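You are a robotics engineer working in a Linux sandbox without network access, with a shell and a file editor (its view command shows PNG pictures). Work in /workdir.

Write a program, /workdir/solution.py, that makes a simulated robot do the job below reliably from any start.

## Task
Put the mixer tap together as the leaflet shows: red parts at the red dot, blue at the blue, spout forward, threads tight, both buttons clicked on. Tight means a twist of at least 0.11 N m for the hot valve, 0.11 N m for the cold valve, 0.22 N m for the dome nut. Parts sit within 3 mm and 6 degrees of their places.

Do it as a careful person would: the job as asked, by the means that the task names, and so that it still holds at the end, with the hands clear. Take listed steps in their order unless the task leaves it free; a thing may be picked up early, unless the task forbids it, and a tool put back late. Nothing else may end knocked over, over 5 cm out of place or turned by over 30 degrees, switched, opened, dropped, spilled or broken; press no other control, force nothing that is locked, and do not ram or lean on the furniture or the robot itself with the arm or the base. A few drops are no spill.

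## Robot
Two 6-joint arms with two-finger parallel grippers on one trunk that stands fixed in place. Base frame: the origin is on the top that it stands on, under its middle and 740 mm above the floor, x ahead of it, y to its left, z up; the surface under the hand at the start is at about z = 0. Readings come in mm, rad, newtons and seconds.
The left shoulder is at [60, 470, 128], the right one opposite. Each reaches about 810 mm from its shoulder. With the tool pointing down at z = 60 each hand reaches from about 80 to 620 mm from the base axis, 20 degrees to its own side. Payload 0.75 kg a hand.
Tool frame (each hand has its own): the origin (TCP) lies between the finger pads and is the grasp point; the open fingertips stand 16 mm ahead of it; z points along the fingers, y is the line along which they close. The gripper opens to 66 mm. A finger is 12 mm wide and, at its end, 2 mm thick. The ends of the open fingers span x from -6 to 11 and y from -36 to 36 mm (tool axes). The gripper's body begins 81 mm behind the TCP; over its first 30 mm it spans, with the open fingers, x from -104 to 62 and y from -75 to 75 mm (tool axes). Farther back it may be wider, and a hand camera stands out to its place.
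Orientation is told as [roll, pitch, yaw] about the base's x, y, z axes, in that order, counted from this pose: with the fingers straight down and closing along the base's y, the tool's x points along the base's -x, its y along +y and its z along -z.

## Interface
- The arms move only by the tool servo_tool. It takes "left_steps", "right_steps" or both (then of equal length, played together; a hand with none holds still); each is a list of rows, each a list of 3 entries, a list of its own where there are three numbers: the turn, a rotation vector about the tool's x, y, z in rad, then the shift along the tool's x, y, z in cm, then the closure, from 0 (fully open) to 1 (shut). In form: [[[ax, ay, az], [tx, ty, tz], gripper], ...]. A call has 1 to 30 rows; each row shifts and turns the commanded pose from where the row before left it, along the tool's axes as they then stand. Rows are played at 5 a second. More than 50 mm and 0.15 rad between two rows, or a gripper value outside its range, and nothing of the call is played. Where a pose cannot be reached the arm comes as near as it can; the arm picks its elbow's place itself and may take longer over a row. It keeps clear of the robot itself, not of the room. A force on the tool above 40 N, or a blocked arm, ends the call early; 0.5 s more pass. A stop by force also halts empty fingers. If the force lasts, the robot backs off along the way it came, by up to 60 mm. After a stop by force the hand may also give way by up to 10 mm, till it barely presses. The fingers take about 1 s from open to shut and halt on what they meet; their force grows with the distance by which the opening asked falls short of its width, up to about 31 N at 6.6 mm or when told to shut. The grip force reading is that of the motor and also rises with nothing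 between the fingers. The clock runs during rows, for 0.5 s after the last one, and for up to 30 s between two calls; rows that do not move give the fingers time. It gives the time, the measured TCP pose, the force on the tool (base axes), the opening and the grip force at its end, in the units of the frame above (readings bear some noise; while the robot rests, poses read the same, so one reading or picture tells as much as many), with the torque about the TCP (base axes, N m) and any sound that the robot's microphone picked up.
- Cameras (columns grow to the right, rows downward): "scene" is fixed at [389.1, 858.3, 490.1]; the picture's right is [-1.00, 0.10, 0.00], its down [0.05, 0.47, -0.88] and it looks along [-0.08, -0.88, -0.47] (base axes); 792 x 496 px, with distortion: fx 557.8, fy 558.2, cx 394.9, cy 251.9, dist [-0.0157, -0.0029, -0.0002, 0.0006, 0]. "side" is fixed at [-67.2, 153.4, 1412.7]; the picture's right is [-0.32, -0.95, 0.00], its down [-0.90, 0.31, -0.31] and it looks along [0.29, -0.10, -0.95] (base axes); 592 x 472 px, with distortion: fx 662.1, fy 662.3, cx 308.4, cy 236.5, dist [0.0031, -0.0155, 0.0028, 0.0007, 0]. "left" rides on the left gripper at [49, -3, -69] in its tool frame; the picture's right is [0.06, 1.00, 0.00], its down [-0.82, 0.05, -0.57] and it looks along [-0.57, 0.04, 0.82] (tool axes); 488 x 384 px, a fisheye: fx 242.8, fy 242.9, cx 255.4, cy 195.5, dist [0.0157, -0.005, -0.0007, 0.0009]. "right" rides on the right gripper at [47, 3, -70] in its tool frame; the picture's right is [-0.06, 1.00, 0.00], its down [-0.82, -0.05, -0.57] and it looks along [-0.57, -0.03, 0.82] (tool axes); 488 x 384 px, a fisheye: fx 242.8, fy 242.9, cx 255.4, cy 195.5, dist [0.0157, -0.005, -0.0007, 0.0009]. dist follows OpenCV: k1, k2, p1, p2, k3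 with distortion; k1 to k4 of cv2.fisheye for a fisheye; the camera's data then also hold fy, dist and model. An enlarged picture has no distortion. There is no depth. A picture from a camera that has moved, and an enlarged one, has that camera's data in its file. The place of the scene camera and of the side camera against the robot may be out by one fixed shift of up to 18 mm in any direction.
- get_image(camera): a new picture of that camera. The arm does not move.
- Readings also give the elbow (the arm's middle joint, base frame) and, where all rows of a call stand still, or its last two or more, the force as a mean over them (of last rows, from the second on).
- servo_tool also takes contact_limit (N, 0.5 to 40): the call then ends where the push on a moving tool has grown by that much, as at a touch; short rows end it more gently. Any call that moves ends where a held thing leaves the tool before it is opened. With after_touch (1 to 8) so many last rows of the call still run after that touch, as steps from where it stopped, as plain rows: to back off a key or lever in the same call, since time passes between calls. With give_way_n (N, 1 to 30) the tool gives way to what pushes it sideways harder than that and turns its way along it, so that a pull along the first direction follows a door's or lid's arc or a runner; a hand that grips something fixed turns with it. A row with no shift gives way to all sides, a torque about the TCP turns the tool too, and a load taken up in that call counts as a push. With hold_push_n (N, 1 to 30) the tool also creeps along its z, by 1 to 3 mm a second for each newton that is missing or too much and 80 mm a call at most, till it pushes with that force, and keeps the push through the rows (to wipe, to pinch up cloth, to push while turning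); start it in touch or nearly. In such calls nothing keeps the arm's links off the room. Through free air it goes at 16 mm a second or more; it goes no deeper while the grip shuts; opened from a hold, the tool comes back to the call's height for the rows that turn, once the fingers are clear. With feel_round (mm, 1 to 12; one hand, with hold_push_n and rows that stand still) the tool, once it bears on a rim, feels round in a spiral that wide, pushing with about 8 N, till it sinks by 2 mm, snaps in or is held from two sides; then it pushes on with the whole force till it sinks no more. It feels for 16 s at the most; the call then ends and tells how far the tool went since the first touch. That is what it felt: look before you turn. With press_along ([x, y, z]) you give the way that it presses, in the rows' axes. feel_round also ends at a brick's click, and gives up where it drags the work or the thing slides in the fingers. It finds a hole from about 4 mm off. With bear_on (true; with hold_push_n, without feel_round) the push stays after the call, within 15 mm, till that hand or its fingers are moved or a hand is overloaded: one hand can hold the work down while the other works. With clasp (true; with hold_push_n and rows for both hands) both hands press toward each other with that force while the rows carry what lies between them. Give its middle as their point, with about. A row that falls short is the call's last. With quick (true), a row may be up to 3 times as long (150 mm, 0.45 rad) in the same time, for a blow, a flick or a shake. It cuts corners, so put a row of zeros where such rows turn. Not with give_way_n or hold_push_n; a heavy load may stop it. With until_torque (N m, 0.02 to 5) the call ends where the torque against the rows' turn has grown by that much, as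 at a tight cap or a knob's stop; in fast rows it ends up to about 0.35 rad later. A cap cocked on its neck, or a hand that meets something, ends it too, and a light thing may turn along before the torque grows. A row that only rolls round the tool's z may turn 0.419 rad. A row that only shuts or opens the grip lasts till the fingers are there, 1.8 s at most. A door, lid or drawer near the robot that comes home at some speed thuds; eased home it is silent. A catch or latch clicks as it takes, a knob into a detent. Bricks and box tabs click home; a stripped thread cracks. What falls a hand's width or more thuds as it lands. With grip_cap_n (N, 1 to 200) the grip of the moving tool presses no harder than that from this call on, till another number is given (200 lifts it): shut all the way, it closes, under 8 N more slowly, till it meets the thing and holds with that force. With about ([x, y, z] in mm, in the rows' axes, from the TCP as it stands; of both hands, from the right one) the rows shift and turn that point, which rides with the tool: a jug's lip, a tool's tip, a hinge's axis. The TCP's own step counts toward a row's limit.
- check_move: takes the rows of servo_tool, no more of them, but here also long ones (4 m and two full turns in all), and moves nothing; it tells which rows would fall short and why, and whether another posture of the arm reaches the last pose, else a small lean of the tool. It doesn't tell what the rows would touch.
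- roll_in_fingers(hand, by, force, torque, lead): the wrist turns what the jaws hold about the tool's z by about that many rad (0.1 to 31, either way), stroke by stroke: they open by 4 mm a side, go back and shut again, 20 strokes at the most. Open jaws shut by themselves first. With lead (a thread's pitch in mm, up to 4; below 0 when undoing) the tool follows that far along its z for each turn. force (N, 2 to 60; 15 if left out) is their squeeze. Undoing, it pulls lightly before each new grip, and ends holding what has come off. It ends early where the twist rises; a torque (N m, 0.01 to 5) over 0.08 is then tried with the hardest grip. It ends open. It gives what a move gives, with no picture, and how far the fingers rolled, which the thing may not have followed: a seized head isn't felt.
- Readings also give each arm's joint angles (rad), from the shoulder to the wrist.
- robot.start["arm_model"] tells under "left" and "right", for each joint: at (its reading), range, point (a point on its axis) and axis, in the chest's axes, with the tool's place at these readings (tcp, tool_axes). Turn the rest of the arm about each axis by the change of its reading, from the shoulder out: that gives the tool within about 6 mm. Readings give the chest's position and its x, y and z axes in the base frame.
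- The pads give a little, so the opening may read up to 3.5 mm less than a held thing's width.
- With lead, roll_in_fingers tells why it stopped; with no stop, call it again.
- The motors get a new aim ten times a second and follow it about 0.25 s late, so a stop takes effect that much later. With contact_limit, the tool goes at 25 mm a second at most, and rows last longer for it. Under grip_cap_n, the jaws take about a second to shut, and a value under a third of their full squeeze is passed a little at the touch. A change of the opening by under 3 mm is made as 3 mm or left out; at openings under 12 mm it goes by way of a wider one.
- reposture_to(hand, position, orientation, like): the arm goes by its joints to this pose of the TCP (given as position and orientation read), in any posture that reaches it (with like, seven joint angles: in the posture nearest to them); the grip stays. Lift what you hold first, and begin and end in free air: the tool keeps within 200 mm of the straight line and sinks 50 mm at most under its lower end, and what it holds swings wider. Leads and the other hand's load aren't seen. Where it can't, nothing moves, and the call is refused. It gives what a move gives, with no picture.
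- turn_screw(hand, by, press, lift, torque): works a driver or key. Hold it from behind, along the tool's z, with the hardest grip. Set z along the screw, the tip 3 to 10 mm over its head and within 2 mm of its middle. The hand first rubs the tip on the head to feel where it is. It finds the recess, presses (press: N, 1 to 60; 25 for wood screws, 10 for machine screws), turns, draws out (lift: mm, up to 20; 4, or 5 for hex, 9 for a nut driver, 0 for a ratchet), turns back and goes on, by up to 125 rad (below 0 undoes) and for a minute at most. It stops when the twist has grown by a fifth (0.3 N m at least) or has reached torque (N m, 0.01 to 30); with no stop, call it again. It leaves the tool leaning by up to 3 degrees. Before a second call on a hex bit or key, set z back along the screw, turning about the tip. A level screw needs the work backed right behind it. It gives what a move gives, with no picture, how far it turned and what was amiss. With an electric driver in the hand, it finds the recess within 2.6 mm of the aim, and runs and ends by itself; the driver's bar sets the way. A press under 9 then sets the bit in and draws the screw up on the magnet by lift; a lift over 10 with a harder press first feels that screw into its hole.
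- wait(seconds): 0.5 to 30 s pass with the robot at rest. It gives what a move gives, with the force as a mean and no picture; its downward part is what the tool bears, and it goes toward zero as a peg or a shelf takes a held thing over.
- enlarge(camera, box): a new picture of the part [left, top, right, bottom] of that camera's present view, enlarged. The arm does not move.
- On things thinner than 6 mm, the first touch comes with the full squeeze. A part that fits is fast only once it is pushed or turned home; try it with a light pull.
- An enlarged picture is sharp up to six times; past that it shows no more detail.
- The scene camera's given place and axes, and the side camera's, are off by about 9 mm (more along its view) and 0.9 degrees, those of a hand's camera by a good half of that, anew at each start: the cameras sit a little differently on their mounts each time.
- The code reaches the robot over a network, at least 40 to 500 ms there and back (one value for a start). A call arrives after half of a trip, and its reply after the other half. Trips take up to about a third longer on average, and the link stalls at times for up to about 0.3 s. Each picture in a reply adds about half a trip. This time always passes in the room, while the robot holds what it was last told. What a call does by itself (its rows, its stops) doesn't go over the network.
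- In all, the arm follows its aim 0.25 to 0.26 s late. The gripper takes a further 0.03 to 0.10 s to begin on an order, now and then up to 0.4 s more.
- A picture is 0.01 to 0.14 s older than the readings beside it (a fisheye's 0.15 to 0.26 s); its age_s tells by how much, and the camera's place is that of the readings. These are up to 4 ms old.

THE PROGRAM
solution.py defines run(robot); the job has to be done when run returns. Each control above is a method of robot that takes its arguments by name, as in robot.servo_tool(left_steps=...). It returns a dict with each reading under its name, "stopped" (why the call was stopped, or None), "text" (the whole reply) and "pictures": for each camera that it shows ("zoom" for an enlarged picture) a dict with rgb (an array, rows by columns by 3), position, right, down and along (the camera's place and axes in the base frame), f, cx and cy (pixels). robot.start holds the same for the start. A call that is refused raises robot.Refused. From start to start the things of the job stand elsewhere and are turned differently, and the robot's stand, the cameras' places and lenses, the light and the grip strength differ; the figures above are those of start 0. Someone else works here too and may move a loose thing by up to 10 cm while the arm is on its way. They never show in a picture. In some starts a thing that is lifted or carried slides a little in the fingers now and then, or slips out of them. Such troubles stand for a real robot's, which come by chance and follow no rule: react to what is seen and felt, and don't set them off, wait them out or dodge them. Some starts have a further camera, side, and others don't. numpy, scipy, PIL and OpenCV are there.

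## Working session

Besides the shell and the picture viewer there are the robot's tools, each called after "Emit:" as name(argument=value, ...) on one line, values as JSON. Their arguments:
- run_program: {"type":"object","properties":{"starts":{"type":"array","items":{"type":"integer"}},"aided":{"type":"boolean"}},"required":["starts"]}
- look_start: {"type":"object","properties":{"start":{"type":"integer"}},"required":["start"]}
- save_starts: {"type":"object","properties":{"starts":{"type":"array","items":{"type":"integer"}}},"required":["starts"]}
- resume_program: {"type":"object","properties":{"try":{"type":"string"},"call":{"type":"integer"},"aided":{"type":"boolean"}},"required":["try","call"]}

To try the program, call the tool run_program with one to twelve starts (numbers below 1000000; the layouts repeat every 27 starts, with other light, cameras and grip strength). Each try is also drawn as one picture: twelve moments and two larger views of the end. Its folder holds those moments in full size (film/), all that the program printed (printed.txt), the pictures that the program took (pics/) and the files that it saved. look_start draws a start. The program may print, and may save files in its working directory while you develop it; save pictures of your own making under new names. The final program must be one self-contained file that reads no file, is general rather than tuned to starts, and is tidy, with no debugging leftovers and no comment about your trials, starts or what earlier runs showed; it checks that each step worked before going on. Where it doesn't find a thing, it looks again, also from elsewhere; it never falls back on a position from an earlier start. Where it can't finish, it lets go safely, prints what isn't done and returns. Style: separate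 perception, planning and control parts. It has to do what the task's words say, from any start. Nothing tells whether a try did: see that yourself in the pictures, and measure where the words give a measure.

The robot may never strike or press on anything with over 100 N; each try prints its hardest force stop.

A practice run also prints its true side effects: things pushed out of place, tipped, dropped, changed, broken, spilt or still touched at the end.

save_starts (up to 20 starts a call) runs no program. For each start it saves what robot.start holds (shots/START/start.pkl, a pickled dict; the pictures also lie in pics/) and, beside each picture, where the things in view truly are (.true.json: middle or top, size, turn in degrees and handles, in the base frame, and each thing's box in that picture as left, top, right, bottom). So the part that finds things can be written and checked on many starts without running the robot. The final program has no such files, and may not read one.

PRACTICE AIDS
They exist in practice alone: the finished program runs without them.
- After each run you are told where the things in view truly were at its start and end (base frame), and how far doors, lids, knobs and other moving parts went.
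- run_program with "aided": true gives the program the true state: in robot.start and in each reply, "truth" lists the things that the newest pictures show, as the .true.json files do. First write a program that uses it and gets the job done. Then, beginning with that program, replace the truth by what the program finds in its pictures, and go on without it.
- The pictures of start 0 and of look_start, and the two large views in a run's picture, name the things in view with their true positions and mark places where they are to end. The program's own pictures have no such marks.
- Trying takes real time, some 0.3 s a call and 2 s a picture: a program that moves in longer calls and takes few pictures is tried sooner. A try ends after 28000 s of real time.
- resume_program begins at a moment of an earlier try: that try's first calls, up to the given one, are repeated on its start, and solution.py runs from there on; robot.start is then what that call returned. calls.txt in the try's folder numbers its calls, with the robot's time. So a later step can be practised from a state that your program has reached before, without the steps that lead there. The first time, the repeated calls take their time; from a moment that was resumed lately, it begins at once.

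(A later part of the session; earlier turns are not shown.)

```bash
cd /workdir && cat src/f_plan.py
```

```text
# ======================================================================================
# Planning: the scene, paths and grasps
# ======================================================================================


class Part:
    """One part of the tap: where it goes on the body, and where it is.

    entry: the height of its foot when it meets the close fit that it goes into or over.
    top: the top of what it goes over. mouth: the height in the part at which that close fit begins."""

    def __init__(self, name, kind, x, z, entry, top=0.0, mouth=0.0, colour=None, torque=None, force=2.0):
        self.name, self.kind, self.colour, self.torque, self.force = name, kind, colour, torque, force
        self.seat = frame(about_z(-np.pi / 2), (x, 0, z))
        self.entry, self.clear, self.mouth = entry - z, max(top, entry) - z, mouth * EZ
        self.pose = None  # while it lies loose, if that is known
        self.last = None  # where it was before it was lost
        self.mounted = None  # its pose on the body, once it is there
        self.home = False  # whether it has been turned tight or clicked on
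        self.done = False

    @property
    def sort(self):
        return self.kind, self.colour


def parts_in_order():
    """The parts in the order of the leaflet."""
    taps = (("hot", -PORT_X, "red"), ("cold", PORT_X, "blue"))
    stem, cartridge = 135.3, 147.0
    return [*(Part(f"{name} valve", VALVE, x, 61.3, PORT_Z, colour=colour, torque=0.25) for name, x, colour in taps),
            Part("check valve", CHECK_VALVE, 0, 99.7, POST_Z, colour="green"),
            Part("lower glide ring", RING, 0, COLLAR_Z, POST_Z, cartridge),
            Part("spout", SPOUT, 0, 78.9, POST_Z, cartridge),
            Part("upper glide ring", RING, 0, 116.9, POST_Z, cartridge),
            Part("dome nut", NUT, 0, 121.4, POST_Z, cartridge, torque=0.4),
            *(Part(f"{name} shroud", SHROUD, x, PORT_Z, stem - 24, stem, 24, force=5) for name, x, _ in taps),
            *(Part(f"{name} handle", HANDLE, x, 108.4, stem, force=12) for name, x, _ in taps),
            *(Part(f"{name} button", BUTTON, x, 128.4, stem, colour=colour, force=20) for name, x, colour in taps)]


class Obstacles:
    """Things that a hand has to keep clear of."""

    def __init__(self, placed):
        self.items = []
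        for shape, pose in placed:
            points = apply(pose, cloud_of(shape))
            self.items.append((shape, inverse(pose), points, points.min(0), points.max(0)))

    def clearance(self, shape, points, pose, enough=25.0, table=True):
        """The gap round a shape, which has these points on it, at this pose."""
        points, back = apply(pose, points), inverse(pose)
        low, high = points.min(0) - enough, points.max(0) + enough
        gap = min(enough, low[2] + enough) if table else enough
        for other, to_other, cloud, least, most in self.items:
            if (least > high).any() or (most < low).any():
                continue
            near = cloud[((cloud > low) & (cloud < high)).all(1)]
            if len(near):
                gap = min(gap, shape.distance(apply(back, near)).min())
            near = points[((points > least - enough) & (points < most + enough)).all(1)]
            if len(near):
                gap = min(gap, other.distance(apply(to_other, near)).min())
        return gap


def robot_shape(models, margin):
    """The trunk and the arms' feet; the robot stops a hand that comes within a margin of them."""
    trunk, column = 55 + margin / 3, 65 + margin
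    shape = Shape(6.0).lathe([(trunk, 0), (trunk, 60), (trunk - 20, 60), (trunk - 20, 130 + margin / 3)])
    for model in models:
        shape.lathe([(105, 0), (105, 22), (column, 22), (column, 175 + margin)], shift(*model.shoulder[:2]))
    return shape


class Scene:
    """What is known of the things on the table."""

    def __init__(self, models):
        self.parts = parts_in_order()
        self.body, self.lost = None, False
        self.furniture = {}  # the poses of the shapes that stay where they are
        self.robot, self.guard = robot_shape(models, 0), robot_shape(models, 30)

    def seat(self, part):
        return self.body @ part.seat

    def where(self, part):
        return part.pose if part.mounted is None else self.body @ part.mounted

    def lie(self, part, pose):
        """A pose as seen from the part's seat."""
        return inverse(self.seat(part)) @ pose

    def loose(self):
        return [part for part in self.parts if part.mounted is None]

    def tap(self, without=None):
        """The body with the parts that are on it."""
        shape = Shape().include(BODY)
        for part in self.parts:
            if part.mounted is not None and part is not without:
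                shape.include(part.kind.shape, part.mounted, 0.05 if part.kind is SPOUT else 0.5)
        return shape

    def placed(self, *without):
        """Each known thing as (shape, pose)."""
        things = list(self.furniture.items()) + [(BODY, self.body)]
        things += [(part.kind.shape, self.where(part)) for part in self.parts if part not in without]
        return [(shape, pose) for shape, pose in things if pose is not None and shape not in without]

    def obstacles(self, *without):
        return Obstacles(self.placed(*without) + [(self.guard, np.eye(4))])

    def ground(self, points, inset=0.0):
        """The height of the table, a mat, a ring's stand or the tap's base under each point."""
        slabs = [(self.furniture.get(board), *BOARD_HALF, BOARD_Z) for board in BOARDS.values()]
        heights = np.zeros(len(points))
        for pose, length, width, top in slabs + [(self.body, 140, 60, DOT_Z), (self.body, 116, 26, 61)]:
            if pose is not None:
                heights[(np.abs(apply(inverse(pose), points)[:, :2]) < np.array([length, width]) - inset).all(1)] = top
        for side, board in BOARDS.items():
            x, y, radius, top = FIXTURES[side][-1]
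            if board in self.furniture:
                heights[np.linalg.norm((points - apply(self.furniture[board], (x, y, 0)))[:, :2], axis=1) < radius - inset] = top
        return heights

    def settle(self, kind, pose, most=np.inf):
        """The pose let down or raised till the part rests on the ground, unless it is too far above it."""
        points = apply(pose, kind.cloud)
        gap = (points[:, 2] - self.ground(points, 2.0)).min()
        return moved(pose, -gap * EZ) if gap < most else pose


@lru_cache(None)
def cloud_of(shape):
    return shape.cloud(4.0 if shape.spacing < 2 else 8.0)


@lru_cache(None)
def hand_at(opening):
    shape = hand_shape(opening)
    return shape, shape.corners


def loaded_hand(opening, load=None):
    """The hand's shape and points, with the part and its pose in the tool's frame if it holds one."""
    shape, points = hand_at(round(opening))
    if load is None:
        return shape, points
    kind, pose = load[0].kind, load[1]
    return (Shape().include(shape, weight=0).include(kind.shape, pose, 0),
            np.vstack([points, apply(pose, kind.cloud[::3])]))


ROW_LIMITS = np.array([0.07, 0.07, 0.09, 0.11, 0.11, 0.13])  # rad a row


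def timed(corners, pace=1.0):
    """Rows of joint angles through these corners, starting and ending gently."""
    corners = np.array(corners)
    lengths = np.r_[0, np.cumsum(np.linalg.norm(np.diff(corners, axis=0) / ROW_LIMITS, axis=1) + 1e-6)]
    count = int(lengths[-1] / pace) + 3
    speeds = np.minimum(np.minimum(np.arange(count) + 0.6, count - 0.6 - np.arange(count)) / 2, 1)
    gone = np.cumsum(speeds) / speeds.sum() * lengths[-1]
    return np.column_stack([np.interp(gone, lengths, column) for column in corners.T])


def raised(model, joints, z):
    """Joints that hold the tool at least this high, drawn in as far as its reach asks."""
    pose = model.tool(joints)
    if pose[2, 3] >= z:
        return joints
    inward = unit((model.shoulder - pose[:3, 3]) * [1, 1, 0])
    for drawn in range(0, 200, 10):
        higher = model.joints_for(moved(pose, EZ * (z - pose[2, 3]) + inward * drawn), joints)
        if higher[2] + model.errors[2] - model.crook > 0.3:
            break
    return higher.clip(model.limits[:, 0] + 0.03, model.limits[:, 1] - 0.03)


def plan_path(model, start, goal, obstacles, hand, margin=18.0):
    """The lowest way from one set of joints to another that keeps the margin, or else the roomiest."""
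    ends = [obstacles.clearance(*hand, model.tool(joints), margin) for joints in (start, goal)]
    places = np.array([model.tool(joints)[:3, 3] for joints in (start, goal)])
    best = None
    for z in (0, *np.arange(places[:, 2].min() + 35, 340, 35)):
        corners = [start, raised(model, start, z), raised(model, goal, z), goal]
        spare = 0.0
        for joints in timed(corners, 0.6):
            pose = model.tool(joints)
            wanted = min(margin, (np.array(ends) - 2 + 0.2 * np.linalg.norm(places - pose[:3, 3], axis=1)).min())
            spare = min(spare, obstacles.clearance(*hand, pose, margin) - wanted)
            if best is not None and spare < best[0]:
                break
        if best is None or spare > best[0]:
            best = (spare, corners)
        if spare >= 0:
            break
    return best[1]


def strain(model, pose):
    """How awkward this pose is for the arm; without end where it cannot take it."""
    joints = model.joints_for(pose)
    ease = model.ease(joints)
    return np.inf if ease < 0 else 6 * max(0.0, 0.35 - ease) + 0.15 * joints[5] ** 2 + 0.1 * joints[3] ** 2


def view(model, point, distance, tilt, spin, off=0.2):
    """The tool's pose for a look at a point, along a line that leans outward by tilt and passes the fingers by off."""
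    sight = about_z(heading(point - model.shoulder)) @ about_y(-tilt) @ about_z(spin) @ TOOL_DOWN
    rotation = sight @ about_y(off)
    return frame(rotation, point - distance * sight[:, 2] - rotation @ model.mount()[:3, 3])


def plan_view(model, obstacles, point, distance, tilt=0.0, spin=0.0, off=0.2):
    """The view nearest to the wanted one that the arm can take, with its cost."""
    options = []
    for lean in np.arange(-0.45, 1.1, 0.15):
        for twist in (0, -0.8, 0.8, -1.6, 1.6):
            pose = view(model, point, distance, tilt + lean, spin + twist, off)
            cost = strain(model, pose)
            if cost < np.inf:
                options.append((0.3 * cost + 4 * abs(lean) + abs(twist), pose))
    options.sort(key=lambda option: option[0])
    hand = loaded_hand(FULL_OPENING)
    return next((option for option in options if obstacles.clearance(*hand, option[1]) > 15), (np.inf, None))


def backed(pose, distance):
    return pose @ shift(z=-distance)


def cheapest(options, extra):
    """The best of some (cost, option); extra, the slow part of a cost, is only reckoned while it can matter."""
    best = (np.inf, None)
    for cost, option in sorted(options, key=lambda entry: entry[0]):
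        if cost >= best[0]:
            break
        best = min(best, (cost + extra(option), option), key=lambda entry: entry[0])
    return best


class Grip:
    """How the fingers can take a kind of part.

    holds, the best first: the height at which the pads take it, and how far the fingertips reach past that.
    lean: how far the tool may lean from the part's axis when it puts the part on the tap."""

    LEANS = np.radians([0, 10, 20, 35, 45, 55, 65, 80, 100, 115, 135, 160, 170, 180])

    def __init__(self, width, holds, lean, azimuths=range(0, 360, 15), x=0.0, pad=1.5):
        self.width, self.holds, self.lean, self.azimuths = width, holds, np.radians(lean + 1), azimuths
        self.x, self.pad = x, pad

    @cached_property
    def grasps(self):
        return [Grasp(self, hold, np.radians(azimuth), lean, margin, 0.8 * rank + 0.15 * (16 - margin))
                for rank, hold in enumerate(self.holds) for azimuth in self.azimuths
                for lean in {*self.LEANS, *-self.LEANS[:-1]} for margin in (16, 9)]

    @cached_property
    def from_above(self):
        return [grasp for grasp in self.grasps if abs(grasp.lean) < self.lean]

    def fits(self, opening):
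        return -7 < opening - self.width < 4


class Grasp:
    """The tool's pose in a part's frame, and how far the fingers open for it."""

    def __init__(self, grip, hold, azimuth, lean, margin, cost):
        height, bite = hold
        self.pose = (shift(grip.x, 0, height) @ frame(about_z(azimuth) @ about_y(lean) @ TOOL_DOWN)
                     @ shift(-grip.pad, 0, bite - TIP))
        self.hold, self.azimuth, self.lean, self.opening = hold, azimuth, lean, grip.width + margin
        self.cost = cost + abs(lean) * (1.0 if lean > 0 else 1.5)


GRIPS = {VALVE: Grip(24, [(26, 6), (29, 3)], 65, range(0, 360, 30)),
         CHECK_VALVE: Grip(16, [(41, 3), (36, 4)], 65),
         RING: Grip(40, [(2.3, 3.8)], 20),
         SPOUT: Grip(40, [(33, 4.5), (35, 3.5)], 55, (90, 270)),
         NUT: Grip(40, [(20, 8), (23, 4)], 45),
         SHROUD: Grip(38, [(16, 7), (18, 4)], 35),
         HANDLE: Grip(24, [(14, 6)], 20, range(45, 360, 90)),
         BUTTON: Grip(18, [(7.5, 4), (8.5, 2.5)], 35)}
TURNING_GRIPS = {VALVE: Grip(23, [(26, 0)], 0, range(30, 360, 60), pad=0), NUT: Grip(40, [(12, 0)], 0, pad=0)}
BAR_GRIP = Grip(50, [(52, 4)], 35, (0, 180))
PRESSING_GRIP = Grip(0, [(16, 0)], 20, range(0, 360, 30))
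OUTLET_GRIP = Grip(17, [(77, 5)], 35, (0, 180), 130)
SET_DOWN_STANCES = {RING: [(0, UPRIGHT)], HANDLE: [(0, UPRIGHT)],
                    SPOUT: [(0, (0, 0.26, 0)), (5, (1.5, 0.07, -0.07)), (5, (-1.5, 0.07, 0.07))]}
STANDOFF = 45.0
ROOM = 10.0  # a gap that is as good as any


def approach_cost(model, tool, rise=30.0):
    """How awkward it is to come to this pose along the fingers and to go straight up from it."""
    slant = angle_between(tool[:3, 2], -EZ)
    if slant > 1.17 or strain(model, tool) == np.inf:
        return np.inf
    return 2 * slant ** 2 + max(strain(model, pose) for pose in (tool, backed(tool, STANDOFF), moved(tool, EZ * rise)))


def crowding(obstacles, opening, tool):
    """How close the open hand comes to things on its way to this pose, where its tips may just touch."""
    hand = loaded_hand(opening)
    gap = ROOM
    for back in (2, 17, 32, STANDOFF):
        gap = min(gap, obstacles.clearance(*hand, backed(tool, back), ROOM) + 0.05 * (back - 2))
        if gap < 0.3:
            return np.inf
    return 10 / (gap + 1) - 10 / (ROOM + 1)


class Planner:
    """Chooses arms, grasps and places."""

    def __init__(self, scene, arms):
        self.scene, self.arms = scene, arms
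        self.failed = []  # poses of a tool at which a grasp did not work

    def takes(self, pose, grasps, rise=30.0):
        """Each (cost, (arm, grasp)) with which an arm can get to a thing at this pose, were nothing in the way."""
        options = [(grasp.cost + approach_cost(arm.model, pose @ grasp.pose, rise), (arm, grasp))
                   for arm in self.arms if norm(pose[:3, 3] - arm.model.shoulder) < 850
                   for grasp in grasps if pose[2, :3] @ grasp.pose[:3, 2] < -0.39]
        return [option for option in options if option[0] < np.inf]

    def take(self, shape, pose, grasps, obstacles, onward=lambda arm, grasp: 0.0, rise=30.0):
        """The best (cost, (arm, grasp)) for a thing; onward gives the cost of what is to follow."""
        itself = Obstacles([(shape, pose)])

        def extra(option):
            tool, opening = pose @ option[1].pose, option[1].opening
            cost = crowding(obstacles, opening, tool)
            if cost == np.inf or itself.clearance(*loaded_hand(opening), tool, 3, table=False) < 0:
                return np.inf
            changes = [difference(tool, failed) for failed in self.failed]
            return cost + onward(*option) + 2 * sum(norm(step[:3]) < 25 and norm(step[3:]) < 0.4 for step in changes)

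        return cheapest(self.takes(pose, grasps, rise), extra)

    def put(self, arm, kind, held, poses, obstacles, rise=30.0):
        """The best (cost, pose) of these to let a held part down to."""
        return cheapest([(approach_cost(arm.model, pose @ inverse(held), rise), pose) for pose in poses],
                        lambda pose: crowding(obstacles, GRIPS[kind].width + 10, pose @ inverse(held)))

    def seating(self, arm, part, held, obstacles):
        """The best (cost, pose) for a held part on its way down to its seat."""
        count = (0 if part.torque else part.kind.folds) or 24
        start = min(part.entry - 3, 10)
        poses = [self.scene.seat(part) @ frame(about_z(2 * np.pi * k / count), EZ * start) for k in range(count)]
        return self.put(arm, part.kind, held, poses, obstacles, part.clear - start + 15)

    def mounting(self, part, pose, obstacles, known):
        """The best (cost, (arm, grasp)) to take such a part from this pose to its seat; known keeps the seatings."""

        def onward(arm, grasp):
            key = (arm, grasp.hold, grasp.lean, grasp.azimuth * (part.kind is SPOUT))
            if key not in known:
                known[key] = self.seating(arm, part, inverse(grasp.pose), obstacles)[0]
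            return known[key]

        grasps = GRIPS[part.kind].from_above
        return self.take(part.kind.shape, self.scene.settle(part.kind, pose, 4), grasps, obstacles, onward)

    def free_spots(self, part, obstacles, near):
        """Level places with room round them, each with its cost, in reach of the arm that is nearest to the seat."""
        seat = self.scene.seat(part)[:3, 3]
        shoulder = min((arm.model.shoulder for arm in self.arms), key=lambda point: norm(point - seat))
        spots = np.array([(x, y, 0.0) for x in range(90, 500, 25) for y in range(-475, 500, 25)])
        rim = np.array([level(angle) * 26 for angle in np.arange(8) * np.pi / 4])
        heights = self.scene.ground((spots[:, None] + rim).reshape(-1, 3)).reshape(len(spots), -1)
        spots[:, 2] = heights.max(1)
        gaps = np.min([shape.distance(apply(back, spots + EZ * 20)) for shape, back, *_ in obstacles.items
                       if shape not in BOARDS.values()], axis=0)
        reach = np.linalg.norm((spots - shoulder)[:, :2], axis=1)
        costs = (np.abs(reach - 350) - 130).clip(0) / 25 + (80 - gaps).clip(0) / 12 + np.linalg.norm(spots - near, axis=1) / 200
        good = (np.ptp(heights, axis=1) == 0) & (spots[:, 2] <= BOARD_Z) & (gaps > 45)
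        return sorted(zip(costs[good], spots[good]), key=lambda entry: entry[0])[:100:4]

    def rests(self, part, near):
        """Where and how a part could be set down: (cost, pose, what it would then add to get it mounted)."""
        obstacles, seatings = self.scene.obstacles(part), {}
        kind, spots = part.kind, self.free_spots(part, obstacles, near)

        def rest(cost, pose):
            @lru_cache(None)
            def onward():
                if obstacles.clearance(kind.shape, kind.cloud, moved(pose, EZ * 6), ROOM) < 4:
                    return np.inf
                return 0.0 if self.mounting(part, pose, obstacles, seatings)[0] < 10 else 12.0
            return cost, pose, onward

        return [rest(cost + place_cost, moved(kind.resting(about_z(k * np.pi / 6) @ rot(vector)), spot))
                for cost, vector in SET_DOWN_STANCES.get(kind, [(0, UPRIGHT), (5, LYING)])
                for k in range(12) for place_cost, spot in spots]

    def setting_down(self, arm, part, held, rests, obstacles):
        """The best (cost, pose) to set a held part down in."""
        options = []
        for cost, pose, onward in rests:
            if part.kind is not SPOUT and tilt_of(pose) > 1:
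                pose = pose @ turn(-EZ * heading(held[2, :3]))  # so that the fingers come from above
            options.append((cost + approach_cost(arm.model, pose @ inverse(held)), (pose, onward)))

        def extra(option):
            cost = crowding(obstacles, GRIPS[part.kind].width + 10, option[0] @ inverse(held))
            return cost if cost == np.inf else cost + option[1]()

        cost, option = cheapest(options, extra)
        return cost, option and option[0]

    def staging(self, part):
        """The best (cost, (arm, grasp)) to take a part and set it down where and as it is easier to mount."""
        obstacles, rests, known = self.scene.obstacles(part), self.rests(part, part.pose[:3, 3]), {}

        def onward(arm, grasp):
            key = (arm, grasp.hold, grasp.lean, grasp.azimuth * (part.kind is SPOUT))
            if key not in known:
                known[key] = self.setting_down(arm, part, inverse(grasp.pose), rests, obstacles)[0]
            return known[key]

        pose = self.scene.settle(part.kind, part.pose, 4)
        return self.take(part.kind.shape, pose, GRIPS[part.kind].grasps, obstacles, onward)

    def dragging(self, goal):
        """The best (cost, (arm, grasp)) to slide the body by the flat sides of its bar."""
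        return self.take(BODY, self.scene.body, BAR_GRIP.from_above, self.scene.obstacles(BODY),
                         lambda arm, grasp: approach_cost(arm.model, goal @ grasp.pose, 85), 85)

    def body_goal(self):
        """Where to slide the body so that both hands reach all of it from above."""
        body, obstacles = self.scene.body, self.scene.obstacles(BODY)
        shoulders = np.array([arm.model.shoulder[:2] for arm in self.arms])
        whole = Shape(6.0).include(BODY).include(SPOUT.shape, self.scene.parts[4].seat)

        def far(pose):
            seats = apply(pose, [(0, 0, 0), (-PORT_X, 0, 0), (PORT_X, 0, 0)])[:, :2]
            beyond = (np.linalg.norm(seats[:, None] - shoulders, axis=2) - 505).clip(0)
            return 5 * (beyond.min(1) ** 2).sum() + beyond[0].max() ** 2

        def crowded(pose):
            start = obstacles.clearance(BODY, cloud_of(BODY), body, 30, False)
            for share in np.arange(1, 7) / 6:
                gap = obstacles.clearance(BODY, cloud_of(BODY), nudged(body, share * difference(body, pose)), 30, False)
                if gap < min(12, start - 1):
                    return np.inf
            return 0.6 * (30 - obstacles.clearance(whole, cloud_of(whole), pose, 30, False)) ** 2

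        poses = [body] + [frame(body, (x, y, 0)) for x in range(200, 380, 10) for y in range(-100, 101, 10)]
        return cheapest([(far(pose) + 150 * (pose is not body) + norm(pose - body), pose) for pose in poses], crowded)[1]
```

```bash
cd /workdir && cat src/g_arm.py src/h_look.py
```

```text
# ======================================================================================
# Control: one arm
# ======================================================================================

FRICTION = np.array([2.5, 11.0, 8.0, 3.0, 3.7, 3.0]) * 1e-3  # rad by which each joint trails its command
STIFFNESS = np.array([70.0, 265.0, 250.0, 70.0, 200.0, 9.0])  # N m / rad


class Trouble(Exception):
    """A step did not work out."""


class Arm:
    """Moves one arm to true poses, leading each soft joint by what it has been seen to trail."""

    def __init__(self, robot, hand):
        self.robot, self.hand = robot, hand
        self.model = ArmModel(robot.start, hand)
        self.side = np.sign(self.model.shoulder[1])
        self.closure = 0.0
        self.part, self.held = None, None  # what the fingers hold, and its pose in the tool's frame
        self.clicks = 0
        self.read(robot.start)
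        self.take_up()

    def read(self, reply):
        self.reply = reply
        angles = np.array(reply[self.hand + "_joint angles"])[JOINTS]
        self.joints = self.model.backward(read_pose(reply, self.hand), angles)
        self.opening = reply[self.hand + "_width"]
        self.clicks += any(sound in str(reply.get("heard")) for sound in ("click", "snap"))

    @property
    def pose(self):
        return self.model.tool(self.joints)

    @property
    def load(self):
        """The pose of the held part."""
        return self.pose @ self.held

    @property
    def wrist(self):
        """The last joint's angle, counted the way that tightens a screw."""
        return self.joints[5] * self.model.signs[5]

    @property
    def twist(self):
        """The torque (N m) of the last joint, counted the way that tightens a screw."""
        return -read_pose(self.reply, self.hand)[:3, 2] @ self.reply[self.hand + "_ft_torque"]

    def rates(self, point):
        """How fast a point of the tool moves with each joint."""
        rates = self.model.jacobian(self.joints)
        return rates[:3] + np.cross(rates[3:].T, self.pose[:3, :3] @ point).T

    def take_up(self):
        """At the start and after a stop the robot's command is the one that holds the arm where it is."""
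        self.way = np.zeros(6)  # the way that each joint last turned
        self.slack = np.zeros(6)  # how far the joints are seen to trail beyond their sag and friction
        self.reckon(self.joints + np.eye(6)[5] * self.model.signs[5] * self.twist / STIFFNESS[5])

    def reckon(self, aim):
        """Takes the robot's command, to which all rows are added, to be this aim."""
        self.aim, self.command = aim, self.model.forward(aim - self.model.sag(aim))

    def play(self, aims, **options):
        """Sends these aims of the joints, one a row; gives the reason for a stop, if there was one."""
        rows = []
        for aim in aims:
            before = self.command
            self.reckon(aim)
            step = inverse(before) @ self.command
            count = int(max(norm(step[:3, 3]) / 48, norm(rotvec(step)) / 0.145)) + 1
            part, ahead = rotvec(step) / count, step[:3, 3] / count / 10
            rows += [[part.tolist(), (rot(-k * part) @ ahead).tolist(), self.closure] for k in range(count)]
        return self._send(rows, **options)

    def _send(self, rows, **options):
        for first in range(0, len(rows), 30):
            self.read(self.robot.servo_tool(**{self.hand + "_steps": rows[first:first + 30]}, **options))
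            if self.reply["stopped"]:
                self.take_up()
                break
        return self.reply["stopped"]

    def roll(self, angle, step=0.4, **options):
        """Turns the last joint alone."""
        count = int(abs(angle) / step) + 1
        self.reckon(self.aim + np.eye(6)[5] * angle * self.model.signs[5])
        return self._send([[[0, 0, angle / count], [0, 0, 0], self.closure]] * count, **options)

    def follow(self, path, learn=True):
        """Takes the joints through the path; in free air it learns how far they trail."""
        aims, last = [], self.joints
        for joints in path:
            moving = np.abs(joints - last) > 0.002
            self.way = np.where(moving, np.sign(joints - last), self.way)
            last = np.where(moving, joints, last)
            aims.append(joints + self.slack + self.way * FRICTION)
        stopped = self.play(aims)
        if stopped:
            raise Trouble(stopped)
        if learn:
            if norm((self.model.tool(path[-1]) - self.pose)[:3, 3]) > 30:
                raise Trouble(f"the {self.hand} hand does not get to where it was sent")
            self.slack = (self.slack + 0.7 * (path[-1] - self.joints).clip(-0.03, 0.03)).clip(-0.04, 0.04)

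    def sweep(self, path):
        """A long way through free air; some of what is missed at its end is put down to a misreckoned command."""
        self.slack = np.zeros(6)
        self.follow(path)
        self.reckon(self.aim - 0.4 * self.slack)
        self.slack *= 0.6

    def straight(self, goal, step=12.0):
        """Joints along a straight line from here to the goal."""
        start, joints = self.pose, self.joints
        change = difference(start, goal)
        count = int(max(norm(change[:3]) / step, norm(change[3:]) / (step / 200))) + 1
        path = []
        for share in np.arange(1, count + 1) / count:
            joints = self.model.joints_for(nudged(start, change * share), joints)
            path.append(joints)
        return path

    def move(self, goal, step=12.0, learn=True):
        self.follow(self.straight(goal, step), learn)

    def trim(self, point, goal, within=0.6, tries=5):
        """Brings a point of the tool over the goal by the wrist alone, which sticks least."""
        for _ in range(tries):
            miss = (goal - apply(self.pose, point))[:2]
            if norm(miss) < within:
                return
            if norm(miss) > 14:
                raise Trouble(f"the {self.hand} hand is held off its place")
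            ease = np.array([0.1, 0.0, 0.15, 1.0, 1.0, 0.0])
            step = ease * np.linalg.lstsq(self.rates(point)[:2] * ease, miss, rcond=None)[0]
            way = np.where(np.abs(step) > 0.0015, np.sign(step), self.way)
            stopped = self.play([self.aim + 0.8 * step + 0.7 * (way - self.way) * FRICTION])
            if stopped:
                raise Trouble(stopped)
            self.way = way
            self.slack = np.where(ease == 1, self.aim - self.joints - way * FRICTION, self.slack)

    def lean(self, joints, rows):
        """Aims at these joints, whatever holds the arm back."""
        lead = joints - self.joints
        self.way = np.sign(lead) * (np.abs(lead) > 0.004)
        goal = joints + self.slack + self.way * FRICTION
        return self.play([self.aim + (goal - self.aim) * (k + 1) / rows for k in range(rows)])

    def bend(self, force, point=(0, 0, 0)):
        """By how much the joints give when a point of the tool bears on something with this force."""
        return self.rates(point).T @ force / 1000 / STIFFNESS

    def push(self, force, point=(0, 0, 0), rows=3):
        return self.lean(self.joints + self.bend(force, point), rows)

    def drag(self, by):
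        """Slides what the fingers hold over the table. The waist is weak, so the way zigzags along the arm."""
        start, force, by = self.pose, 13.0, by * [1, 1, 0]
        for _ in range(30):
            gone = (self.pose - start)[:3, 3] * [1, 1, 0]
            if norm(by - gone) < 9:
                return
            way = unit(by) * min(gone @ unit(by) + 25, norm(by)) - gone
            out = unit((self.pose[:3, 3] - self.model.shoulder) * [1, 1, 0])
            aside = np.clip(way @ np.cross(EZ, out), -16, 16)
            step = np.cross(EZ, out) * aside + out * np.copysign(np.clip(abs(way @ out), abs(aside), 20), way @ out)
            goal = moved(start, gone + step + EZ)
            if self.lean(self.model.joints_for(goal, self.joints) + self.bend(force * unit(step), EZ * TIP), 5):
                return
            force = np.clip(force + 0.2 * (goal - self.pose)[:3, 3] @ unit(step), 6, 18)

    def relax(self):
        """Stops leaning on anything."""
        self.push(np.zeros(3), rows=2)

    def spread(self, opening):
        """Sets the opening that the fingers take during the next move."""
        self.closure = float(np.clip(1 - opening / FULL_OPENING, 0, 1))

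    def grip(self, opening):
        self.spread(opening)
        self._send([[[0, 0, 0], [0, 0, 0], self.closure]])

    def look(self, centre=None, radius=0.0):
        """A picture from the hand's camera: all of it, or enlarged round a ball of this radius."""
        camera = self.model.camera(self.joints)
        if centre is None:
            reply = self.robot.get_image(camera=self.hand)
        else:
            lens, seen = self.model.lens, apply(inverse(camera), centre)
            half = max(radius * lens.focal[0] / norm(seen), 30)
            size = np.array([lens.width, lens.height])
            middle = lens.project(seen).clip(half / 2, size - half / 2)
            box = np.r_[(middle - half).clip(0), np.minimum(middle + half, size)]
            reply = self.robot.enlarge(camera=self.hand, box=[int(round(edge)) for edge in box])
        picture = Picture(next(iter(reply["pictures"].values())))
        picture.pose = camera @ inverse(self.model.forward(self.joints) @ self.model.told_mount) @ picture.told
        picture.screen = Shape().include(fingers_screen(self.opening), self.pose, 0)
        return picture
# ======================================================================================
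# Control: taking the hands where they have to go, and their cameras where they have to look
# ======================================================================================


class Crew:
    """The two arms in the scene; one works while the other waits aside."""

    def __init__(self, robot):
        self.arms = [Arm(robot, hand) for hand in ("left", "right")]
        self.scene = Scene([arm.model for arm in self.arms])
        self.parked = set()

    @property
    def clicks(self):
        return sum(arm.clicks for arm in self.arms)

    def travel(self, arm, goal):
        for other in self.arms:
            if other is not arm:
                self.park(other)
        self.parked.discard(arm)
        self._go(arm, goal)

    def park(self, arm):
        if arm not in self.parked:
            self._go(arm, frame(TOOL_DOWN, (260, arm.side * 430, 280)))
            self.parked.add(arm)

    def _go(self, arm, goal):
        load = (arm.part, arm.held) if arm.part else None
        hand = loaded_hand(max(arm.opening, FULL_OPENING * (1 - arm.closure)), load)
        path = plan_path(arm.model, arm.joints, arm.model.joints_for(goal), self.scene.obstacles(arm.part), hand)
        arm.sweep(timed(path, 0.8 if load else 1.0))

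    def face(self, arms, point, distance, tilt=0.0, spin=0.0, off=0.2, afresh=False):
        """Turns the camera of whichever of these arms does it best on a point; afresh, rather the one that waits."""
        obstacles = self.scene.obstacles()
        options = [(*plan_view(arm.model, obstacles, np.array(point, float), distance, tilt, spin, off), arm)
                   for arm in arms]
        _, pose, arm = min(options, key=lambda option: option[0] + (-4 if afresh else 0.7) * (option[2] in self.parked))
        if pose is None:
            return None
        arm.spread(FULL_OPENING)
        self.travel(arm, pose)
        return arm


class Lookout:
    """Keeps the scene up to date with what the hands' cameras show."""

    CALIBRATION_VIEWS = [(330, 0.6, 0.0, 0.35), (270, 0.3, 1.2, 0.5), (250, 0.0, 2.4, 0.35), (260, 0.55, 0.0, 0.7),
                         (250, 0.0, -2.4, 0.35)]

    def __init__(self, crew):
        self.crew, self.scene = crew, crew.scene

    def overviews(self, arm, crosswise=False):
        """Pictures from above that cover this arm's half of the table."""
        places = ((300, 150), (300, 330), (330, 480), (480, 60)) if crosswise else ((150, 280), (330, 320), (490, 300))
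        for x, y in places:
            point = np.array([x, y * arm.side, 0.0])
            spin = wrap(crosswise * np.pi / 2 - heading(point - arm.model.shoulder), np.pi)
            if self.crew.face([arm], point, 360, 0.0, spin):
                yield arm.look()

    def find_body(self, pictures):
        for picture in pictures:
            fit = find_body(picture, self.scene.tap())
            if fit.score > 0.5 and fit.support > 130:
                self.scene.body, self.scene.lost = flat(fit.pose), False
                return
        raise Trouble("the tap body is not to be seen")

    def body_views(self):
        if self.scene.body is not None:
            arm = self.crew.face(self.crew.arms, self.scene.body[:3, 3] + 40 * EZ, 320, 0.3, 0.0, 0.3)
            yield from [arm.look()] if arm else []
        for spin in (0.0, 1.5):
            for arm in self.crew.arms:
                for x in (330, 200, 460):
                    if self.crew.face([arm], (x, 0, 0), 400, 0.3, spin):
                        yield arm.look()

    def calibrate(self):
        """Finds the body, and from several views of it learns where each hand and its camera truly are."""
        self.find_body(chain((arm.look() for arm in self.crew.arms), self.body_views()))
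        calibration = Calibration([arm.model for arm in self.crew.arms], self.scene.body)
        for arm in self.crew.arms:
            seen = 0
            for count, (distance, tilt, spin, off) in enumerate(self.CALIBRATION_VIEWS * 2):
                if seen == len(self.CALIBRATION_VIEWS):
                    break
                if not self.crew.face([arm], self.scene.body[:3, 3] + 60 * EZ, distance + 8 * count, tilt, spin, off):
                    continue
                picture = arm.look()
                fit = best_fit(picture, BODY, [self.scene.body], firmness(30, 10), 40)
                fit = fit if fit.score > 0.55 else max(fit, find_body(picture), key=lambda fit: fit.merit)
                if fit.score > 0.45 and fit.support > 100:
                    calibration.add(arm.model, picture.pose, fit, arm.joints)
                    seen += 1
                fingers = fit_fingers(picture, arm.opening, arm.pose)
                if fingers.score > 0.75:
                    calibration.add(arm.model, picture.pose, fingers)
                calibration.solve()
                self.scene.body = calibration.body
            if seen < 3:
                raise Trouble(f"the {arm.hand} camera does not see the tap body")

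    def map_table(self, crosswise=False):
        """Finds the mats and the leaflet; gives the pictures."""
        halves = {arm.side: list(self.overviews(arm, crosswise)) for arm in self.crew.arms}
        pictures = halves[1] + halves[-1]
        fits = {BOARDS[side]: find_board(halves[side], side) for side in BOARDS}
        for shape, fit in {**fits, LEAFLET: find_leaflet(pictures)}.items():
            if fit.score > 0.5:
                self.scene.furniture[shape] = flat(fit.pose)
        return pictures

    def screen(self, without=None):
        return [Shape().include(self.scene.tap(without), self.scene.body, 0)]

    def inspect(self, point, spin=0.0):
        """Takes a close look at a place, and notes the part that lies there."""
        arm = self.crew.face(self.crew.arms, point, 250, 0.3, spin)
        if arm is None:
            return None
        close, loose, sightings = arm.look(point, 60), self.scene.loose(), []
        screens = self.screen() if norm((point - self.scene.body[:3, 3])[:2]) < 230 else ()
        for kind, colour in dict.fromkeys(part.sort for part in loose):
            alike = [part for part in loose if part.sort == (kind, colour)]
            if kind is SPOUT and alike[0].pose is not None:
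                continue
            picture, reach = (arm.look(), 40) if kind is SPOUT else (close, 28)
            fit = find_part(picture, kind, colour, point, reach, self.scene.settle, screens)
            if fit.score > kind.sure and fit.support > 1.5 * kind.size + 35:
                sightings.append((fit, alike))
        if not sightings:
            return None
        fit, alike = max(sightings, key=lambda sighting: sighting[0].merit)
        part = min(alike, key=lambda part: 25 if part.pose is None else norm((part.pose - fit.pose)[:3, 3]))
        part.pose = fit.pose
        return part

    def examine(self, pictures, wanted, point, spin=0.0, most=30):
        """Inspects what stands out in these pictures, beginning near the point, till the wanted parts are found."""
        mats = [self.scene.furniture[board] for board in BOARDS.values() if board in self.scene.furniture]
        known = self.scene.placed(*BOARDS.values()) + [(self.scene.robot, np.eye(4))]
        foregrounds = [Foreground(picture, mats, known) for picture in pictures]
        for _ in range(most):
            spots = [spot for foreground in foregrounds for spot in foreground.spots()]
            if not spots or all(part.pose is not None for part in wanted):
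                return
            point = max(spots, key=lambda spot: min(spot[0], 0.4) - norm(spot[1] - point) / 2000
                        - 0.5 * (abs(spot[1][1]) > 560))[1]
            part = self.inspect(point, spin)
            for foreground in foregrounds:
                foreground.strike(point, 16)
                if part:
                    foreground.cover(part.kind.shape, part.pose)

    def survey(self):
        self.examine(self.map_table(), self.scene.parts, np.array([400.0, -300.0, 0.0]))

    def locate(self, part):
        """Looks for a part, ever farther afield, till it is found."""
        for _ in self._searches(part):
            if part.pose is not None:
                return
        raise Trouble(f"the {part.name} is not to be found")

    def _searches(self, part):
        yield
        last = self.scene.body[:3, 3] if part.last is None else part.last
        if norm((last - self.scene.seat(part)[:3, 3])[:2]) < 40:
            yield self.on_tap(part, True)
        places = apply(self.scene.body, [(x, y, 50) for x in (-115, -58, 0, 58, 115) for y in (-45, 0, 45)])
        places = sorted(places, key=lambda point: norm(point - last))
        for spin in (0.0, 1.5):
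            point = np.array([*last[:2], 0.0])
            arm = self.crew.face(self.crew.arms, point, 370, 0.0, spin, 0.3)
            yield arm and self.examine([arm.look()], [part], point, spin, 5)
            while places and norm((places[0] - last)[:2]) < 90:
                yield self.inspect(places.pop(0))
        yield self.examine(self.map_table(True), [part], last, 1.5, 12)
        for point in places:
            yield self.inspect(point)
        for other in self.scene.loose():
            other.pose = None
        yield self.examine(self.map_table(), self.scene.loose(), last, -0.8)

    def see(self, arm, part):
        """A close look at a loose part that the hand has come to."""
        kind, before = part.kind, part.pose
        picture = arm.look() if kind is SPOUT else arm.look(apply(before, kind.centre), kind.size + 20)
        fit = refind_part(picture, kind, [before], firmness((6, 6, 2.5), 8), 16, self.screen())
        if fit.score < kind.sure - 0.08 or not painted(picture, kind, part.colour, fit.pose):
            part.pose, part.last = None, before[:3, 3]
            raise Trouble(f"the {part.name} is not where it was")
        part.pose = kind.like(fit.pose, before)

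    def tap(self, arm, centre, radius, hiding=None, pose=None):
        """Finds the body anew from where the hand is, which takes out the arm's own errors there."""
        whole, close = arm.look(), arm.look(centre, radius)
        screens = [] if pose is None else [Shape().include(hiding.kind.shape, pose, 0)]
        fit = fit_tap(whole, close, self.scene.tap(hiding), self.scene.body, screens)
        change = difference(self.scene.body, fit.pose)
        if fit.score < (0.36 if norm(change[:3]) < 5 and norm(change[3:]) < 0.025 else 0.5):
            self.scene.lost = True
            raise Trouble("the tap body is not where it was")
        self.scene.body = fit.pose
        return whole, close

    def in_hand(self, arm, picture):
        """How the part sits in the fingers: it may have slid, or swung about the line between them."""
        kind, tool = arm.part.kind, arm.pose
        pads = shift(1.5, 0, TIP - 4)
        poses = [tool @ pads @ turn(EY * swing) @ inverse(pads) @ arm.held for swing in (0, 0.2, -0.2, 0.45, -0.45)]
        fit = refind_part(picture, kind, poses, firmness((3, 1.5, 3), (2.5, 8, 4), tool), 7, self.screen())
        if fit.score < kind.sure - 0.15:
            raise Trouble(f"the {arm.part.name} is not to be seen in the fingers")
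        arm.held = kind.like(inverse(tool) @ fit.pose, arm.held)

    def over_tap(self, arm):
        """Where the held part and the tap are, one against the other."""
        whole, close = self.tap(arm, apply(arm.load, EZ * 8), 58, arm.part, arm.load)
        self.in_hand(arm, whole if arm.part.kind is SPOUT else close)

    def on_tap(self, part, afresh=False):
        """A slanting look for a part that has been let go: on the way to its seat, or else caught on the rim."""
        kind, expected = part.kind, self.scene.where(part)
        middle = apply(self.scene.seat(part), EZ * (part.clear / 3 + kind.centre[2]))
        arm = self.crew.face(self.crew.arms, middle, 200, 0.75 - 0.15 * afresh, float(afresh), 0.25, afresh)
        if arm is None:
            raise Trouble(f"no camera gets a view of the {part.name}")
        yaw = 0.0 if expected is None else heading(self.scene.lie(part, expected)[:3, 0])
        whole, close = self.tap(arm, middle, 45 + part.clear / 3, part, expected)
        picture, screens = whole if kind is SPOUT else close, self.screen(part)
        seat = self.scene.seat(part) @ turn(EZ * yaw)
        turns = {VALVE: (0, 0.35, -0.35), SPOUT: (0, 0.15, -0.15), HANDLE: (0, 0.5, -0.5)}.get(kind, (0,))
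        poses = [seat @ frame(about_z(by), EZ * z) for z in np.arange(0, part.clear + 3, 2) for by in turns]
        fit = slide_part(picture, kind, poses, screens)
        if fit.score < kind.sure:
            poses = [seat @ shift(z=z) @ turn(tilt * level(k * np.pi / 3)) for z in {0, part.entry, part.clear}
                     for tilt, count in ((0, 1), (0.3, 6)) for k in range(count)]
            fit = max(fit, refind_part(picture, kind, poses, firmness(5, 10), 18, screens), key=lambda fit: fit.merit)
        part.mounted, part.last = None, seat[:3, 3]
        part.pose = fit.pose if fit.score > kind.sure - 0.1 and fit.support > 30 else None

    def turned(self, arm, part):
        """A quick look at a threaded part between the open fingers."""
        picture = arm.look(apply(part.pose, part.kind.centre), part.kind.size + 12)
        poses = [part.pose @ turn(EZ * by) for by in ((0, 0.35, -0.35) if part.kind.folds else (0,))]
        fit = refind_part(picture, part.kind, poses, firmness(3, (1, 1, 10)), 5, self.screen())
        if fit.score > 0.4:
            part.pose = fit.pose

    def spout_heading(self, spout):
        """How far the mounted spout is swung from forward."""
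        middle = apply(self.scene.where(spout), (60, 0, 30))
        for spin in (0.0, 1.2, -1.2):
            arm = self.crew.face(self.crew.arms, middle, 230, 0.0, spin, 0.1)
            if arm is None:
                continue
            whole, _ = self.tap(arm, middle, 120, spout, self.scene.where(spout))
            poses = [self.scene.where(spout), *spun(self.scene.seat(spout), 72, self.scene.body[:3, 3])]
            fit = refind_part(whole, SPOUT, poses, firmness(0.7, (1, 1, 10)), 2, self.screen(spout))
            if fit.score > 0.35:
                error = heading(self.scene.lie(spout, fit.pose)[:3, 0])
                spout.mounted = spout.seat @ turn(EZ * error)
                return error
        raise Trouble("the spout is not to be seen")
```

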